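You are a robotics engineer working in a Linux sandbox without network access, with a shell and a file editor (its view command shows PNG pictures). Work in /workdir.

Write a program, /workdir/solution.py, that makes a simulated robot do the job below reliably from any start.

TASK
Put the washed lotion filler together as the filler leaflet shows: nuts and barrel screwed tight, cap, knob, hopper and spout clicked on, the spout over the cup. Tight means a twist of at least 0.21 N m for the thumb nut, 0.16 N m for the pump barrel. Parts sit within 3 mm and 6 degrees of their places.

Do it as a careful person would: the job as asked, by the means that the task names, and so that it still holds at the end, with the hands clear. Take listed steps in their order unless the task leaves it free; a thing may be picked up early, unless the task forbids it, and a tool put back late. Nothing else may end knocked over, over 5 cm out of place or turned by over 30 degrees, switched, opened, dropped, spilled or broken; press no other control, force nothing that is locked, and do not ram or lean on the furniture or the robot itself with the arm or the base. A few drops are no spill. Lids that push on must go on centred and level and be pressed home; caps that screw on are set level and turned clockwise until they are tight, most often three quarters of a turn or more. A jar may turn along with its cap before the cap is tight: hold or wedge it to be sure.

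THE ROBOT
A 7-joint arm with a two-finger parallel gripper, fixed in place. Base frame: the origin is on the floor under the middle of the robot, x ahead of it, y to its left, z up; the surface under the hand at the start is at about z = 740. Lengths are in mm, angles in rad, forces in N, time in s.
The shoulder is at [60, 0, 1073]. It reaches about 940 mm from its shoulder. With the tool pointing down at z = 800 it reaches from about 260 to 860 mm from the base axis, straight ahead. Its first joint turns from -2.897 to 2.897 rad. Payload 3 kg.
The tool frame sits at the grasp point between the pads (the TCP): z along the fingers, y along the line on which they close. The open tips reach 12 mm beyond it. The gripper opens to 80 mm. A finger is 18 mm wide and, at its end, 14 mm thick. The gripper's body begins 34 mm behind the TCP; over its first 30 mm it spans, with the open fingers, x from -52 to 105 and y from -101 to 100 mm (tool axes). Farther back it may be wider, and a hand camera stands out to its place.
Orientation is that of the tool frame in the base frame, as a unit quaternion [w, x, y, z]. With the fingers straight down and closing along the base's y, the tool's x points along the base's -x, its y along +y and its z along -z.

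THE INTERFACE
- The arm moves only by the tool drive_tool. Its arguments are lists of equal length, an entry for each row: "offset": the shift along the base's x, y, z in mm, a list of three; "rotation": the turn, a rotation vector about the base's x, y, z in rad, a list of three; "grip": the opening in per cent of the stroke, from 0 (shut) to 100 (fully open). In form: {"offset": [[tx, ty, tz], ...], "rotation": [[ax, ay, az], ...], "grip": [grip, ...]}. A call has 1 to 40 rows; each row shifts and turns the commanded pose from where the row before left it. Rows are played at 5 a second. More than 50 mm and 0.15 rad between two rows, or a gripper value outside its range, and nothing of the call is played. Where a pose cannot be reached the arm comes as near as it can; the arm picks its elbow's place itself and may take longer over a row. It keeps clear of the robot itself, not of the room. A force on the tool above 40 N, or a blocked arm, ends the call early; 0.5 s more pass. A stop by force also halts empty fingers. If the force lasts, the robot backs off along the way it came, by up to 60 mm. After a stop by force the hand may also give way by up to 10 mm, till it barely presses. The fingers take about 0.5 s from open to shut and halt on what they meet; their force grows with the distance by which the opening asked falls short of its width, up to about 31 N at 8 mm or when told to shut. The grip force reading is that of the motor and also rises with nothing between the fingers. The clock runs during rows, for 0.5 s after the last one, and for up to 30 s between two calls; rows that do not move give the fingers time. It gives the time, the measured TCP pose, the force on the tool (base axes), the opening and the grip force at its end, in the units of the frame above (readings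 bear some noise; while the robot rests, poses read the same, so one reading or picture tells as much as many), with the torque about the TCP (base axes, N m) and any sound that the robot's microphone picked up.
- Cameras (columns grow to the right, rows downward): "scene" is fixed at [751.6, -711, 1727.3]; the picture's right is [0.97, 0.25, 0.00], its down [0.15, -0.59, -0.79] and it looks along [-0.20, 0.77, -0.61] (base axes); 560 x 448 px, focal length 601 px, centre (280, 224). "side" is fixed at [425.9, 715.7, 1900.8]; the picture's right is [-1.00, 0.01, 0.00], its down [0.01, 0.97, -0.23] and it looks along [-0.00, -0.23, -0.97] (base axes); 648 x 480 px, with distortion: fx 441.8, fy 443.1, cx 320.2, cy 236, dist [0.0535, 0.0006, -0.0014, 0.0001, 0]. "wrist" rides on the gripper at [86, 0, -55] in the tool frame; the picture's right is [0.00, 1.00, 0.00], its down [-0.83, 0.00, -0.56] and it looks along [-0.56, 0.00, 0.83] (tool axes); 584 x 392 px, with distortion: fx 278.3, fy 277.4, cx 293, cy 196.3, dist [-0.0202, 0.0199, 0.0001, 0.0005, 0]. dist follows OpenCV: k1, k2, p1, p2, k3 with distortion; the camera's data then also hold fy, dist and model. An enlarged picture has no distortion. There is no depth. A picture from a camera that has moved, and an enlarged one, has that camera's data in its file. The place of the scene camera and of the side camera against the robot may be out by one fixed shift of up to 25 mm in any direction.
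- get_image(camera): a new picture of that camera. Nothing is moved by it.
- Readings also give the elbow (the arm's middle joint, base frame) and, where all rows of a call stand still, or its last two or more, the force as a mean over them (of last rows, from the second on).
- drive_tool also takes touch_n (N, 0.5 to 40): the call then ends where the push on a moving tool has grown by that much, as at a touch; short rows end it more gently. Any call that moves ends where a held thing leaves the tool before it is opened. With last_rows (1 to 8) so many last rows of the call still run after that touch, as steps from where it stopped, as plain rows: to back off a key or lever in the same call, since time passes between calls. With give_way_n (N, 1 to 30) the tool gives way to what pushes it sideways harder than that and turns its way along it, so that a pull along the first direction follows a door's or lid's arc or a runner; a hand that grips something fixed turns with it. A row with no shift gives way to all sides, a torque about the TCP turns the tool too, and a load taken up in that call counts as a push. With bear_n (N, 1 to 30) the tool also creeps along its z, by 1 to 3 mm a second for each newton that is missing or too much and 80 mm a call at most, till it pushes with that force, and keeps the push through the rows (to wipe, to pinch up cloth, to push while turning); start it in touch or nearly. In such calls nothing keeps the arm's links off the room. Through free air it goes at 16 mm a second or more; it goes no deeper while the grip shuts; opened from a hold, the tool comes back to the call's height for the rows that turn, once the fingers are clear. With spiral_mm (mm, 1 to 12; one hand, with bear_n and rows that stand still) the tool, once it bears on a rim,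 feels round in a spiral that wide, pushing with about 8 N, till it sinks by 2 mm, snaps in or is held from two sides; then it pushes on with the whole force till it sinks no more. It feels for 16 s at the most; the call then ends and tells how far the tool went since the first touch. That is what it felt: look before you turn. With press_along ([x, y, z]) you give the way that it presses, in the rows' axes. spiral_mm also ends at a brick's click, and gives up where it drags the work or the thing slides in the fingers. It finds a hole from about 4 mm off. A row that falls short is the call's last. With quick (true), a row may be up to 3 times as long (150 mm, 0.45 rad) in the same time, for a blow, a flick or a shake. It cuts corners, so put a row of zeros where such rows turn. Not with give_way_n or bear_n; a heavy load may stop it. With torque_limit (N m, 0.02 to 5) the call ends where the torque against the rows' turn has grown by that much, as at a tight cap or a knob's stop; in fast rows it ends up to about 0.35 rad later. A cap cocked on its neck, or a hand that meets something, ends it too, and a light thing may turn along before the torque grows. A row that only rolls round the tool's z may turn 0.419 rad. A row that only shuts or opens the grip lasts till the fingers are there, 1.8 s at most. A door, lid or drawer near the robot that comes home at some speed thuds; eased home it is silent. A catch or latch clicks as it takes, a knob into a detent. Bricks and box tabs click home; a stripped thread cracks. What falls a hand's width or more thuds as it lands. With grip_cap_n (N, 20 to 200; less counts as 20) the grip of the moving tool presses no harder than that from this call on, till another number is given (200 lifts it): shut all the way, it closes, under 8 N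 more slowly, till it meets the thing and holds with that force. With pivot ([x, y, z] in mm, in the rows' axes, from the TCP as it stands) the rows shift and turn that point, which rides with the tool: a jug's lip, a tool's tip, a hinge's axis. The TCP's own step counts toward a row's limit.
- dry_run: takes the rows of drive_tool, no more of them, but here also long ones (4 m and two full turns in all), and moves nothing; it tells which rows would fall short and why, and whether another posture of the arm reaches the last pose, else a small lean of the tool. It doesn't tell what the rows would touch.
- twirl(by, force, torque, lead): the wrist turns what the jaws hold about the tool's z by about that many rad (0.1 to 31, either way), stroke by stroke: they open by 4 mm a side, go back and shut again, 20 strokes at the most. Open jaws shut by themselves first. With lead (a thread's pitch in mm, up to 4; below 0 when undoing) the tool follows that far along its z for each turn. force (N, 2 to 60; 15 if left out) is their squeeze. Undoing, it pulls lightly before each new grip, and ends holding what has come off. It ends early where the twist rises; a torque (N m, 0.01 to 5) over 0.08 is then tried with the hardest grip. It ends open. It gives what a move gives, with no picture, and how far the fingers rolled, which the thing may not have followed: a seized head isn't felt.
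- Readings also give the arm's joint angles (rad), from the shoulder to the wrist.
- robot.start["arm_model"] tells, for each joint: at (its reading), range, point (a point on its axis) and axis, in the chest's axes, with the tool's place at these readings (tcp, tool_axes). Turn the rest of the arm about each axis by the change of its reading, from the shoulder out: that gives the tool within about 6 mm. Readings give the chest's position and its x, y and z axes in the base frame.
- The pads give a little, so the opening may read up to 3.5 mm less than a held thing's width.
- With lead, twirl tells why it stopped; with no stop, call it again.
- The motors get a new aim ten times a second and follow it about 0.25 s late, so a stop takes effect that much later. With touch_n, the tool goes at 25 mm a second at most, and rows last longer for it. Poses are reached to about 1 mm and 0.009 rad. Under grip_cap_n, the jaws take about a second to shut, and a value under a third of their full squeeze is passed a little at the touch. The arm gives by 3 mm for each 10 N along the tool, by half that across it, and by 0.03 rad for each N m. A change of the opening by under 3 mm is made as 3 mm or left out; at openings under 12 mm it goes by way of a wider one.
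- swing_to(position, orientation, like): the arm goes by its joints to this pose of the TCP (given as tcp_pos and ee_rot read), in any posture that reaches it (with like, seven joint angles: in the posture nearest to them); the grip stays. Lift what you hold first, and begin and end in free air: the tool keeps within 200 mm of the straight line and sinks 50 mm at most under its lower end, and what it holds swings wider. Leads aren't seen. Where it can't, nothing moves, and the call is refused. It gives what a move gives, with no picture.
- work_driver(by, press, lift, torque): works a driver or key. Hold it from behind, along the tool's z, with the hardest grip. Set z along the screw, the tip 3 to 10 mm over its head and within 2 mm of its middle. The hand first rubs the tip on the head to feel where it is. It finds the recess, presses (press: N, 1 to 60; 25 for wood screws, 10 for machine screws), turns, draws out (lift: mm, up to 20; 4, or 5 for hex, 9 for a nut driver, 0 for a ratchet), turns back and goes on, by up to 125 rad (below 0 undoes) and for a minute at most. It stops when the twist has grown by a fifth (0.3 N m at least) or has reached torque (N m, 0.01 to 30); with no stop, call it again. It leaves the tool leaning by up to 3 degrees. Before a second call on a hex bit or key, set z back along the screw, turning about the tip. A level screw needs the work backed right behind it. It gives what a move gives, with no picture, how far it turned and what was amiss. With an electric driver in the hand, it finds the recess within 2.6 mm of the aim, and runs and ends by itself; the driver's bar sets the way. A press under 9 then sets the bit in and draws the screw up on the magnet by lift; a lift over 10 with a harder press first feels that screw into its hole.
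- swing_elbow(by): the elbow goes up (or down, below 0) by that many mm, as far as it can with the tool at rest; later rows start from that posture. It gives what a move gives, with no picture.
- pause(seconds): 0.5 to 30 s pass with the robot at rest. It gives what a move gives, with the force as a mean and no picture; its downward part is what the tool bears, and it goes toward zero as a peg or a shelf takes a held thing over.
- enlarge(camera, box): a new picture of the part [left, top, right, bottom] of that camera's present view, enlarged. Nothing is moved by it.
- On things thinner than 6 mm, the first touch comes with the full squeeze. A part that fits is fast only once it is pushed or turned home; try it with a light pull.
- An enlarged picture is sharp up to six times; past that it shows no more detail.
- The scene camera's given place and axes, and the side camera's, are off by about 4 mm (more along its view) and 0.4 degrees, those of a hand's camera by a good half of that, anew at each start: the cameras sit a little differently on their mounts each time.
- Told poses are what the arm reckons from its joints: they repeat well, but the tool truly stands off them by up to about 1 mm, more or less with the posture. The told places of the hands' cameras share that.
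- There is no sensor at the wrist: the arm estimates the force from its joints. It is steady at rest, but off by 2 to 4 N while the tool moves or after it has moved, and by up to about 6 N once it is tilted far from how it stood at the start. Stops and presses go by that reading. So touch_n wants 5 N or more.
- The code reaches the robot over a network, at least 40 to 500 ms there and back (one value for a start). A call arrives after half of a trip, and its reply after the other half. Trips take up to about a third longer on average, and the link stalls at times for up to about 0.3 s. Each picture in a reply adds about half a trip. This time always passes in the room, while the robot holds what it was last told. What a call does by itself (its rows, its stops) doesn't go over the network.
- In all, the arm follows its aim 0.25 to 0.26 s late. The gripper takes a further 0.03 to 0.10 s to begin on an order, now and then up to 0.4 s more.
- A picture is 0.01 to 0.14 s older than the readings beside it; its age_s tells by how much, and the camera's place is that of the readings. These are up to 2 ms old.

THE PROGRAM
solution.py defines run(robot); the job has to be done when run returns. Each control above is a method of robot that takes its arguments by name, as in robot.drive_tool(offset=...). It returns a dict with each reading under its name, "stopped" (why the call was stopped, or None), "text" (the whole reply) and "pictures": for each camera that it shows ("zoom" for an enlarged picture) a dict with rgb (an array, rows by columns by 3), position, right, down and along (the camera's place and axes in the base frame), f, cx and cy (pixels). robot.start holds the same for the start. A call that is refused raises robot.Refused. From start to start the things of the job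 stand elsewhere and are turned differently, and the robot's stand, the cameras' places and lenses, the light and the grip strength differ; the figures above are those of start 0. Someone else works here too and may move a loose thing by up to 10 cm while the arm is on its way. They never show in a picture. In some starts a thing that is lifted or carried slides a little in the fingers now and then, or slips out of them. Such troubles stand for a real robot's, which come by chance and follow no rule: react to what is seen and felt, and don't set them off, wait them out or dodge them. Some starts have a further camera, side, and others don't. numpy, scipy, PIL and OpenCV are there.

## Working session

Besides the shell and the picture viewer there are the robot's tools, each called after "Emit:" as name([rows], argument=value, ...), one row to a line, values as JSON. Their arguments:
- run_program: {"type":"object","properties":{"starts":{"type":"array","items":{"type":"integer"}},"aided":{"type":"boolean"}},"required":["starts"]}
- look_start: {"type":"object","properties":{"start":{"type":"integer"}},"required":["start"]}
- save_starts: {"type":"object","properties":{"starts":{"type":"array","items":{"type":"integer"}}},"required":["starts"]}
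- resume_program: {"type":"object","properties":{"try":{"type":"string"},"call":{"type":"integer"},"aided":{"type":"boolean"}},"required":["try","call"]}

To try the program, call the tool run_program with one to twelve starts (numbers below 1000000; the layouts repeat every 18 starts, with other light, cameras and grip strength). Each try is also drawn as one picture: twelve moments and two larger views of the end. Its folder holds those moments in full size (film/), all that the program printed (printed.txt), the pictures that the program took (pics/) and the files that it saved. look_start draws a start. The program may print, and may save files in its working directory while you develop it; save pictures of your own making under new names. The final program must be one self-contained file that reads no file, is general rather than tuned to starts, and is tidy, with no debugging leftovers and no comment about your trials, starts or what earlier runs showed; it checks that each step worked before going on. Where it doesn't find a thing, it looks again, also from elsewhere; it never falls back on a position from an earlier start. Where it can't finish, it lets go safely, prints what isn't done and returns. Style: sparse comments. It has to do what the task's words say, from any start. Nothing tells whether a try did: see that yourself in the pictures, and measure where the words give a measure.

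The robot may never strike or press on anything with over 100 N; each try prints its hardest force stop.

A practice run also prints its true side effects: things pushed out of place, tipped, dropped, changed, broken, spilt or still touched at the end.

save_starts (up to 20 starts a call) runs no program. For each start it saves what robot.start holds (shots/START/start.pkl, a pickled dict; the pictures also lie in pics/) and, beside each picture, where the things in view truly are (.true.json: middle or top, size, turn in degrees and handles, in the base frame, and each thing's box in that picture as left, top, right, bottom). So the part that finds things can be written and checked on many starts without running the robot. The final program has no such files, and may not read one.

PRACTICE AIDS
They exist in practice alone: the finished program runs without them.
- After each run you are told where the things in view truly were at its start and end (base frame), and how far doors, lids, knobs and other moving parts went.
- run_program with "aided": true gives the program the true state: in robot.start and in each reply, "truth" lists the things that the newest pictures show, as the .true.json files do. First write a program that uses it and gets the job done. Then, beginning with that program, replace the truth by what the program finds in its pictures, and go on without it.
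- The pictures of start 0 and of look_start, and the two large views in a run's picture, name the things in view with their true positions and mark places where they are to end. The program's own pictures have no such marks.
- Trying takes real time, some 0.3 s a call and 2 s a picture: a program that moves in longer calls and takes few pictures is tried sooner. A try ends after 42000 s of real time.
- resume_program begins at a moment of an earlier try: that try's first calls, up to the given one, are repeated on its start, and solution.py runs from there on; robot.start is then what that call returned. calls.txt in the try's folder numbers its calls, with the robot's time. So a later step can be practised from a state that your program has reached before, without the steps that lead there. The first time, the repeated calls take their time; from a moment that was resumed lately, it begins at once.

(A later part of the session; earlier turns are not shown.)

```bash
cd /workdir && W=190 python3 dev/brief.py 031_start43 031_start50 036_start43 036_start50
```

```text
##### 031_start43 layout 7
 171 cover: in hand cover [0.17 0.02 3.53] [-0.05 -0.01 0.26] score 0.86 seen 0.57
 174 cover: sink gap 4.02 off [0.32 -0.27] [0.6 0.5 -1.9]
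 337 barrel: plan barrel merit 0.19 seat [0., 0., 78.], 1.3, [12.0, 12.0], [0.19]
 431 cap: in hand cap [0.28 -0.07 1.83] [0.09 0.25 -0. ] score 0.91 seen 0.84
 537 cup: HEARD  thud stopped in row 4: the held thing left the tool; the co
 537 cup: !! cup: the cup slipped out of the fingers
 563 cup: doubtful cup 0.38 0.60 [-237.99 660.57 762. ] z[0. 0. -100.] yaw-140.5
 563 cup: survey: stray ['cup'] missing [] cup [-237.99 660.57 762. ] z[0. 0. -100.] yaw-140.5
 565 cup: plan cup merit 0.00 seat None
 565 cup: !! cup: there is no hold on the cup
 591 cup: survey: stray [] missing []
 593 cup: plan cup merit 0.00 seat None
 593 cup: !! cup: there is no hold on the cup
 619 cup: survey: stray [] missing []
 621 cup: plan cup merit 0.00 seat None
 621 cup: !! cup: there is no hold on the cup
 647 cup: doubtful cup 0.40 0.58 [-237.89 660.59 762. ] z[0. 0. -100.] yaw-140.5
 647 cup: survey: stray ['cup'] missing [] cup [-237.89 660.59 762. ] z[0. 0. -100.] yaw-140.5
 649 cup: plan cup merit 0.00 seat None
 649 cup: !! cup: there is no hold on the cup
 675 cup: survey: stray [] missing []
 677 cup: plan cup merit 0.00 seat None
 677 cup: !! cup: there is no hold on the cup
 703 cup: survey: stray [] missing []
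 705 cup: plan cup merit 0.00 seat None
 705 cup: !! cup: there is no hold on the cup
 705 cup: !! Stopped: gave up on the cup. Not done: cup, spout, hopper, lid.
    nut 1:41rad nut 2:38rad barrel:12rad cap:17 knob:17 | end 707 calls 1640 s, cpu 80
##### 031_start50 layout 14
 139 gasket: in hand gasket [0.11 0.01 3.32] [-0.06 0.07 -0.09] score 0.96 seen 0.57
 141 gasket: sink gap 6.63 off [-0.38 0.59] [-1.4 1.1 2.9]
 171 cover: sink gap 4.35 off [-0.51 -0.02] [-0.3 0.6 -1.3]
 173 cover: sink gap 4.35 off [-0.27 -0.01] [0.7 1.1 -3.4]
 174 cover: FORCE limit at 40 N drive_tool {'bear_n': 9, 'spiral_mm': 
 196 nut 1: target base [-70. 31. 20.] [70. 29. 20.] moved [-1.68 -3.06 0.79] yaw -45.68 score 0.54 seen 0.12
 201 nut 1: sink gap 12.97 off [0.07 0.43] [-3.3 -0.2 1.8]
 202 nut 1: sink gap 12.57 off [0.27 0.73] [-2. -0.1 0.6]
 204 nut 1: sink gap 11.57 off [-5.4 4.11] [-2.3 0.5 0.7]
 212 nut 1: target base [-70. 31. 20.] [70. 29. 20.] moved [-0.9 0.32 1.1 ] yaw -45.68 score 0.55 seen 0.12
 214 nut 1: in hand nut 1 [0.24 0.26 -0.91] [0.48 -4.68 0.02] score 0.90 seen 0.80
 218 nut 1: sink gap 11.46 off [-0.36 0.39] [-1.4 -1.1 3. ]
 219 nut 1: sink gap 11.46 off [-0.26 0.69] [-0.4 -1.3 4. ]
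 222 nut 1: sink gap 5.56 off [-3.22 -3.64] [-1.7 1.5 0.6]
 230 nut 1: target base [-70. 31. 20.] [70. 29. 20.] moved [0.82 0.27 -0.41] yaw -45.68 score 0.46 seen 0.12
 230 nut 1: !! nut 1: the base is not where it was
 265 nut 1: survey: stray [] missing []
 283 nut 1: target base [-70. 31. 20.] [70. 29. 20.] moved [-0.1 -0.11 0.42] yaw -45.68 score 0.55 seen 0.12
 288 nut 1: sink gap 11.81 off [0. 0.1] [-0.5 -1.2 3.6]
 289 nut 1: sink gap 11.81 off [0.06 0.2 ] [0.8 -0.6 2.5]
 292 nut 1: sink gap 6.01 off [-3.69 -3.19] [-0.6 -0.4 4.8]
 300 nut 1: target base [-70. 31. 20.] [70. 29. 20.] moved [0.51 0.57 -0.32] yaw -45.68 score 0.54 seen 0.12
 304 nut 1: sink gap 11.81 off [0.54 0.51] [-2.2 -1.8 3.4]
 305 nut 1: sink gap 11.81 off [0.52 0.49] [-1.2 -1.3 2.9]
 307 nut 1: sink gap 11.51 off [2.21 -3.17] [-1.6 -0.2 2.7]
 315 nut 1: target base [-70. 31. 20.] [70. 29. 20.] moved [0.52 0.12 -0.53] yaw -45.68 score 0.50 seen 0.12
 321 nut 1: sink gap 12.86 off [-0.01 0.29] [-2.9 0.5 3.6]
 322 nut 1: sink gap 12.86 off [-0.01 -0.05] [-2.5 -0.5 2.4]
 324 nut 1: sink gap 12.66 off [1.35 -3.03] [-2.1 -1. 1.8]
 326 nut 1: !! nut 1: the nut 1 does not go in
 363 nut 1: survey: stray [] missing []
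 384 nut 1: target base [0. 30. 50.] [-70. 31. 20.] moved [0.05 -0.29 0.63] yaw -45.68 score 0.57 seen 0.12
 390 nut 1: sink gap 12.40 off [0.29 0.16] [-1.1 -0.2 2.3]
 391 nut 1: sink gap 12.40 off [0.39 0.46] [-1.9 0.9 2.4]
 393 nut 1: sink gap 11.80 off [-2.82 0.56] [0. -0.2 2.5]
 400 nut 1: target base [0. 30. 50.] [-70. 31. 20.] moved [0.14 0.01 0.65] yaw -45.68 score 0.58 seen 0.13
 406 nut 1: sink gap 11.24 off [-0.57 -0.22] [-0.9 -1.4 2.1]
 407 nut 1: sink gap 11.14 off [-0.47 -0.12] [0.6 -2.8 2.5]
 409 nut 1: sink gap 11.14 off [-4.29 1.28] [0.1 1.6 -0.5]
 416 nut 1: target base [0. 30. 50.] [-70. 31. 20.] moved [-0.12 -0.45 0.45] yaw -45.68 score 0.59 seen 0.13
 422 nut 1: sink gap 11.01 off [-0.45 0.51] [-0.7 -1.3 3.4]
 423 nut 1: sink gap 11.01 off [-0.12 0.83] [-0.3 -1.1 3.2]
 425 nut 1: sink gap 10.91 off [2.77 -0.82] [-0.6 0.1 1.3]
 427 nut 1: !! nut 1: the nut 1 does not go in
 464 nut 1: survey: stray [] missing []
 487 nut 1: sink gap 8.72 off [0.5 -0.74] [-1.1 -0.7 2.1]
 489 nut 1: sink gap 8.72 off [-0.01 0.05] [0.2 2. 3.2]
 491 nut 1: sink gap 3.42 off [-6.08 -5.81] [0.3 -1.7 1.4]
 499 nut 1: target base [-70. 31. 20.] [70. 29. 20.] moved [0.21 -0.22 0.32] yaw -45.68 score 0.62 seen 0.13
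 503 nut 1: sink gap 8.56 off [-0.75 0.79] [0.4 -0.5 2.7]
 505 nut 1: sink gap 8.46 off [-0.18 1.07] [0.3 -0.5 0.5]
 508 nut 1: sink gap 8.37 off [-1.09 2.61] [0. 1.5 3.5]
 516 nut 1: target base [-70. 31. 20.] [70. 29. 20.] moved [-0.06 0. -0.08] yaw -45.68 score 0.63 seen 0.13
 522 nut 1: sink gap 9.08 off [0.03 -0.14] [-1.1 0. 2.2]
 523 nut 1: sink gap 9.08 off [0.16 -0.12] [-2. -0.4 2.6]
 526 nut 1: sink gap 3.49 off [-5.74 -5.68] [1.1 1.5 0.3]
 528 nut 1: !! nut 1: the nut 1 does not go in
 565 nut 1: survey: stray [] missing []
 583 nut 1: target base [8. 29. 50.] [-59. 48. 20.] moved [-0.28 1.8 -0.58] yaw -45.68 score 0.56 seen 0.13
 587 nut 1: sink gap 9.53 off [1.06 0.25] [0.7 0.1 2.3]
 588 nut 1: sink gap 9.43 off [0.66 0.55] [0.9 -1. 3.4]
 589 nut 1: sink gap -4.97 off [6.13 3.09] [-0.38 -0.47 8.34]
 593 nut 1: confirm nut 1 [3.41 3.57 -1.68] [-0.66 -0.08 -0. ] score 0.84 seen 1.00
 593 nut 1: !! nut 1: the nut 1 does not sit in its place
 621 nut 1: survey: stray [] missing []
 640 nut 1: target base [-59. 48. 20.] [76. 10. 20.] moved [0.24 0.56 1.02] yaw -45.68 score 0.57 seen 0.13
 645 nut 1: sink gap 8.14 off [0.39 -0.25] [-1. -1.3 1.5]
 647 nut 1: sink gap 8.04 off [0.59 0.45] [-1.9 0.2 3.5]
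 648 nut 1: sink gap -6.26 off [5.59 2.55] [-0.9 0.01 7.78]
 652 nut 1: confirm nut 1 [3.1 2.96 -2.36] [-0.49 -0. -0. ] score 0.81 seen 0.94
 652 nut 1: !! nut 1: the nut 1 does not sit in its place
 680 nut 1: survey: stray [] missing []
 694 nut 1: in hand nut 1 [0.91 -0.51 1.78] [-1.64 -7.71 -0.08] score 0.73 seen 0.81
 700 nut 1: target base [-59. 48. 20.] [76. 10. 20.] moved [-1.3 1.13 1.14] yaw -45.68 score 0.14 seen 0.11
 700 nut 1: !! nut 1: the base is not where it was
 700 nut 1: !! Stopped: gave up on the nut 1. Not done: nut 1, nut 2, barrel, piston, cap, collar, knob, cup, spout, hopper, lid.
     | end 712 calls 1351 s, cpu 97
##### 036_start43 layout 7
 153 gasket: confirm gasket [-0.77 0.58 5.95] [-0.41 -3.09 -0.04] score 0.94 seen 0.65
 153 gasket: confirm gasket [-0.77 0.58 5.95] [-0.41 -3.09 -0.04] score 0.94 seen 0.65
 153 gasket: !! gasket: the gasket does not sit in its place
 181 gasket: survey: stray [] missing []
 398 barrel: plan barrel merit 0.18 seat [0., 0., 78.], 1.3, [12.0, 12.0], [0.18]
 600 cup: target base [-56. 43. 50.] [32. -24. 50.] moved [0.4 0.07 0.16] yaw -52.45 score 0.64 seen 0.09
 612 spout: plan spout merit 0.05 via cover [433.97 497.12 796.49]  yaw97.6 [-4.36, 0.44, 23.09], 0.82, [12.0, 12.0], [0.28, 0.31, 0.2]
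 636 spout: sink gap 11.43 off [-0.37 0.09] [-0.1 -1.1 0.9]
 642 spout: plan spout merit 0.08 via cover [433.62 497.57 796.61]  yaw-52.4 [0. , -49.4 , 59.16], 0.2, [12.0, 12.0], [0.25, 0.21]
 670 spout: sight spout [433.52 497.46 796.54] z[-1.77 -9.2 99.56] yaw-65.1 moved [-0.23 -0.32 -0.41] score 0.64 seen 0.88
 671 spout: plan spout merit 0.16 seat [3.94, 0.39, 23.51], 0.72, [12.0, 12.0], [0.16]
 674 spout: plan spout merit 0.19 seat [3.56, 2.56, 23.09], 0.82, [12.0, 12.0], [0.19]
 719 hopper: sight hopper [597.67 408.89 744.85] z[-0. -0. 100.] yaw-108.9 moved [4.5 -2.32 2.16] score 0.97 seen 1.00
 777 lid: in hand lid [-0.05 -0. 3.1 ] [0.1 1.28 -0. ] score 0.87 seen 0.66
    nut 1:38rad nut 2:38rad barrel:12rad cap:19 knob:16 spout:14 hopper:12 lid:12(no) | end 794 calls 1805 s, cpu 77
##### 036_start50 layout 14
 134 gasket: in hand gasket [0.16 0.01 3.36] [-0.07 0.07 -0.01] score 0.97 seen 0.57
 138 gasket: sink gap 4.53 off [-0.08 0.03] [-2. 0.2 0. ]
 353 barrel: plan barrel merit 0.10 via None [-10.17 634.86 763.92]  yaw-90.0 [0., 0., 45.], 1.85, [12.0, 12.0], [0.36, 0.32]
 442 piston: drive_tool {stopped in row 5: the held thing left the tool; the commanded pose is now the measured one
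 442 piston: !! piston: the piston slipped out of the fingers
 469 piston: doubtful piston 0.49 0.78 [556.02 253.01 760.43] z[-85.8 50.74 -8.01] yaw-30.6
 469 piston: survey: stray ['piston'] missing [] piston [556.02 253.01 760.43] z[-85.8 50.74 -8.01] yaw-30.6
 471 piston: plan piston merit 0.06 via None [-10.71 679.48 760.61]  yaw150.0 [-4.85, 0. , 36.47], 2.2, [12.0, 12.0], [0.5, 0.26, 0.47]
 474 piston: sight piston [556.52 252.83 760.45] z[-86.36 49.78 -8.01] yaw-30.6 moved [0.49 -0.18 0.03] score 0.55 seen 0.94
 474 piston: !! piston: the piston is not where it was
 501 piston: survey: stray [] missing []
 503 piston: plan piston merit 0.06 via None [-10.71 679.48 760.61]  yaw150.0 [-4.85, 0. , 36.47], 2.2, [12.0, 12.0], [0.5, 0.26, 0.47]
 506 piston: sight piston [556.71 252.76 760.54] z[-86.39 49.72 -8.01] yaw-30.5 moved [0.53 -0.43 0.11] score 0.51 seen 0.93
 506 piston: !! piston: the piston is not where it was
 533 piston: survey: stray [] missing []
 535 piston: plan piston merit 0.06 via None [-10.71 679.48 760.61]  yaw150.0 [-4.85, 0. , 36.47], 2.2, [12.0, 12.0], [0.49, 0.26, 0.47]
 538 piston: sight piston [556.92 252.9 760.46] z[-86.36 49.78 -8.01] yaw-30.3 moved [0.64 -0.18 0.02] score 0.51 seen 0.94
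 538 piston: !! piston: the piston is not where it was
 565 piston: survey: stray [] missing []
 567 piston: plan piston merit 0.06 via None [-10.71 679.48 760.61]  yaw150.0 [-4.85, 0. , 36.47], 2.2, [12.0, 12.0], [0.49, 0.26, 0.47]
 570 piston: sight piston [556.73 252.77 760.58] z[-86.32 49.85 -8.01] yaw-30.4 moved [0.62 -0.47 0.16] score 0.53 seen 0.95
 570 piston: !! piston: the piston is not where it was
 597 piston: survey: stray [] missing []
 599 piston: plan piston merit 0.06 via None [-10.71 679.48 760.61]  yaw150.0 [-4.85, 0. , 36.47], 2.2, [12.0, 12.0], [0.48, 0.26, 0.47]
 602 piston: sight piston [556.77 252.73 760.49] z[-86.33 49.82 -8.01] yaw-30.4 moved [0.7 -0.46 0.05] score 0.52 seen 0.93
 602 piston: !! piston: the piston is not where it was
 629 piston: survey: stray [] missing []
 631 piston: plan piston merit 0.06 via None [-10.71 679.48 760.61]  yaw150.0 [-4.85, 0. , 36.47], 2.2, [12.0, 12.0], [0.48, 0.26, 0.47]
 634 piston: sight piston [556.8 252.86 760.48] z[-86.53 49.48 -8.01] yaw-30.4 moved [0.62 -0.43 0.05] score 0.52 seen 0.94
 634 piston: !! piston: the piston is not where it was
 634 piston: !! Stopped: gave up on the piston. Not done: piston, cap, collar, knob, cup, spout, hopper, lid.
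    nut 1:37rad nut 2:39rad barrel:12rad | end 637 calls 1616 s, cpu 103
```

```bash
cd /workdir && grep -l "left the tool\|slipped\|slid" runs/0[23]*/log.txt | head -40; grep -h "left the tool\|slipped" runs/03[0-7]*/log.txt | cut -c1-330 | head
```

```text
runs/031_start43/log.txt
runs/036_start50/log.txt
runs/038_start108/log.txt
runs/038_start109/log.txt
runs/038_start110/log.txt
runs/038_start111/log.txt
runs/038_start112/log.txt
runs/038_start113/log.txt
runs/038_start114/log.txt
runs/038_start115/log.txt
runs/038_start116/log.txt
runs/038_start117/log.txt
runs/038_start120/log.txt
runs/038_start124/log.txt
[537 1379s]    > drive_tool {} | ft_force: [0.4, 0.8, 0.3] opening: 0.0 heard: thud stopped in row 4: the held thing left the tool; the commanded pose is now the measured one
[537 1379s] !! cup: the cup slipped out of the fingers
[442 1232s]    > drive_tool {} | ft_force: [-2.7, 0.8, -1.0] opening: 0.0 stopped in row 5: the held thing left the tool; the commanded pose is now the measured one
[442 1232s] !! piston: the piston slipped out of the fingers
```

```bash
cd /workdir && awk -F'[][ ]' '$2>=520 && $2<=540' runs/031_start43/log.txt | cut -c1-200; echo; awk -F'[][ ]' '$2>=428 && $2<=444' runs/036_start50/log.txt | cut -c1-200; sed -n 530,538p runs/031_start43/calls.txt | cut -c1-200;  sed -n 436,443p runs/036_start50/calls.txt | cut -c1-200
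```

```text
[521 1354s] travel [453.14 261.5  838.96] tops [1016.  905.] miss [0.63 0.66] astray 5
[522 1354s]   sight cup [454.79 260.61 744.47] z[  0.   0. 100.] yaw-106.9 moved [ 1.64 -0.89 -0.49] score 0.96 seen 1.00
[524 1357s]   sight cup [454.78 260.6  744.36] z[  0.   0. 100.] yaw-106.9 moved [-0.01 -0.01 -0.11] score 0.94 seen 1.00
[525 1359s]   trim [-0.88 -0.88  0.  ] [-5.34 -3.4   0.  ]
[526 1361s]   trim [-0.08 -0.38  0.  ] [-3.88  7.28  0.  ]
[527 1362s]   trim [-0.18 -0.08  0.  ] [-2.91 -4.85  0.  ]
[529 1366s]   gripped cup 50.0 30.2 off [ 0.03 -0.53 -0.17] [0.43 0.16 1.1 ]
[531 1368s]   in hand cup [-0.07  0.02 -0.03] [ 0.44 -0.22  0.  ] score 0.88 seen 0.84
[534 1376s] travel [318.98 493.63 823.65] tops [859. 859.] miss [1.35 0.71] astray 12
[537 1379s]    > drive_tool {} | ft_force: [0.4, 0.8, 0.3] opening: 0.0 heard: thud stopped in row 4: the held thing left the tool; the commanded pose is now the measured one
[537 1379s] !! cup: the cup slipped out of the fingers
[539 1382s] travel [ 373.38  417.36 1080.  ] tops [ 937. 1080.] miss [0.51 0.31] astray 3
[540 1388s] travel [-114.61  649.97 1100.  ] tops [1081. 1100.] miss [0.31 0.5 ] astray 44

[428 1208s]    > twirl {'by': np.float64(1.8000000000000016), 'force': 15, 'torque': 0.25, 'lead': 3.0} | ft_force: [0.1, -0.4, 1.2] mean force: [-0.06, -0.41, 1.13] opening: 57.4 fingers rolled: 1.11
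[428 1208s]   twirl rolled 11.9 dq7 1.53 [ 0.3  -0.2  -5.56] 3
[430 1210s]   confirm barrel [ 0.95  0.72 -1.34] [-0.28  0.1   0.  ] score 0.89 seen 0.87
[430 1210s]    truth barrel [367.0, 508.0, 841.0] [793.0, 888.0] yaw -1.0 tilt 0 
[430 1210s] == mark piston cpu 39
[431 1213s] travel [ 326.97  454.63 1080.  ] tops [ 976. 1080.] miss [0.43 0.46] astray 8
[432 1214s] plan piston merit 0.47 seat (array([  0.,   0., 128.]), 0.0, [12.0, 12.0], [0.47])
[433 1219s] travel [547.28 255.26 946.55] tops [1074.  947.] miss [0.65 0.21] astray 8
[434 1219s]   sight piston [548.17 253.95 744.93] z[  0.   0. 100.] yaw-32.0 moved [ 1.11 -0.87  1.38] score 0.92 seen 0.91
[436 1222s]   sight piston [548.2  253.89 745.26] z[  0.   0. 100.] yaw-32.0 moved [ 0.03 -0.05  0.33] score 0.82 seen 0.91
[437 1224s]   trim [ 0.15  0.41 -0.  ] [ 3.24  3.08 -0.  ]
[439 1227s]   gripped piston 9.5 40.6 off [-0.63 -0.42 -0.59] [-0.76  0.01  2.99]
[441 1230s]   in hand piston [-0.08 -0.03  0.28] [-0.01 -0.1   0.  ] score 0.90 seen 0.87
[442 1232s]    > drive_tool {} | ft_force: [-2.7, 0.8, -1.0] opening: 0.0 stopped in row 5: the held thing left the tool; the commanded pose is now the measured one
[442 1232s] !! piston: the piston slipped out of the fingers
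[444 1235s] travel [ 508.    235.66 1080.  ] tops [1032. 1080.] miss [0.67 0.43] astray 6
530 1368.1 s drive_tool
531 1368.3 s enlarge
532 1370.0 s drive_tool
533 1372.9 s drive_tool
534 1375.6 s drive_tool
535 1375.7 s enlarge
536 1377.1 s drive_tool
537 1378.6 s drive_tool
538 1380.0 s drive_tool
436 1222.2 s enlarge
437 1223.9 s drive_tool
438 1225.7 s drive_tool
439 1227.4 s drive_tool
440 1229.5 s drive_tool
441 1229.7 s enlarge
442 1231.5 s drive_tool
443 1233.0 s drive_tool
```

```bash
cd /workdir && cat dev/plantest.py; cp -r src old/src_038
```

```text
exec(open('/workdir/dev/dv.py').read())
import time
S=pickle.load(open('/workdir/dev/scenes.pkl','rb'))
class FakeArm: astray=0; clicks=0
def setup(run):
    arm=FakeArm(); arm.chain=Chain(S[run]['start']); arm.mount=S[run]['mount']; sc=Scene(); sc.places={k:v.copy() for k,v in S[run]['places'].items()}; sc.furnish()
    return arm,sc,Planner(arm,sc)
def simulate(run,rng=None,routes=True):
    global log
    arm,sc,pl=setup(run); out=[]; t0=time.time()
    def log(tag,name,merit,where=None,hold=None):
        if hold is None: out.append(f'{name} 0'); return
        m=float(merit[6:])
        if m>0.3 and where=='seat': return
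        out.append(f'{name} {merit[6:]}'+('' if where=='seat' else ' port' if 'cover' in where else ' park')+(f' l{hold[1]}' if hold[1] else '')+(f' op{min(hold[2]):.0f}' if min(hold[2])<11 else '')+(f' x{hold[0][0]:.0f}' if abs(hold[0][0])>10 else '')+(f' tube{-hold[0][1]:.0f}' if hold[0][1]<-12 and name=='spout' else ''))
    job=Job.__new__(Job); job.arm,job.scene,job.planner=arm,sc,pl
    def goto(T,opening,load=None):
        if routes:
            try: pl.route(T,opening,load)
            except Failed: out.append('NOROUTE')
        arm.tool=T; arm.joints=arm.chain.solve(T[None])[0][0]
    moved=set()
    def carry(name,first,site,last):
        if rng is not None and name not in moved and rng.random()<0.5:
            moved.add(name); displace(sc,name,rng); return False
        T=sc.places[name]@first.spin@first.hold.T; goto(backed(T,75),first.opening); sc.places.pop(name); arm.tool=shifted(T,EZ*35)
        goto(site.at(sc,site.rise+20)@last.spin@last.hold.T,last.hold.width,(shape_of(name),inv(last.hold.T)))
        sc.places[name]=site.at(sc)@last.spin; arm.tool=backed(site.at(sc,site.rest)@last.spin@last.hold.T,75); arm.joints=arm.chain.solve(arm.tool[None])[0][0]; return True
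    job.carry=carry; job.let_go=lambda:0; job.stand_clear=lambda:0; job.press=lambda f:0
    arm.tool=pose(heading(1.)*660+EZ*1100,fingers_down(1+np.pi/2,-0.6)); arm.joints=arm.chain.solve(arm.tool[None])[0][0]
    def drag(name):
        T=sc.places[name]
        if np.linalg.norm(T[:2,3])<780: return False
        sc.places[name]=shifted(T,-np.sign(T[:3,0]@T[:3,3])*T[:3,0]*70); out.append(f'DRAG {np.linalg.norm(T[:2,3]):.0f}'); return True
    job.drag_near=drag
    for st in STEPS:
        t=time.time()
        try: job.bring(st)
        except Failed as e:
            out.append('FAILED '+str(e)); pickle.dump((run,st.name,sc.places),open(f'/tmp/fail_{run}_{st.name}_{int(t)%100000}.pkl','wb')); out.append(str(int(t)%100000))
        sc.built.append(st.name)
        if time.time()-t>15: out.append(f'({st.name} {time.time()-t:.0f}s)')
        sc.places[st.name]=st.seat.at(sc)
    print(int(run.split('start')[1])%18,f'{time.time()-t0:.0f}s',' | '.join(out),flush=True)
def displace(sc,name,rng):
    old=sc.places.pop(name); shape=shape_of(name); P=sc.cloud(list(sc.places))
    for _ in range(200):
        T=turned(shifted(old,heading(rng.uniform(0,7))*rng.uniform(40,100)),EZ*rng.uniform(-.5,.5),apply(old,shape.middle)); skin=apply(T,shape.skin); fl=sc.floor(skin)
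        if fl.max()>TRAY or np.ptp(fl)>0 or np.linalg.norm(T[:2,3])>max(800,np.linalg.norm(old[:2,3])): continue
        T=shape.rested(T,fl[0]); skin=apply(T,shape.skin)
        if cKDTree(np.vstack([P,sc.fence])[:,:2]).query(skin[:,:2])[0].min()>8: sc.places[name]=T; return
    sc.places[name]=old
if __name__=='__main__':
    runs=[a for a in sys.argv[1:] if a in S] or list(S); opt=dict(a.split('=') for a in sys.argv[1:] if '=' in a)
    if 'half' in opt: runs=runs[int(opt['half'])::2]
    for run in runs: simulate(run,np.random.default_rng([int(opt['seed']),int(run.split('start')[1])]) if 'seed' in opt else None)
```

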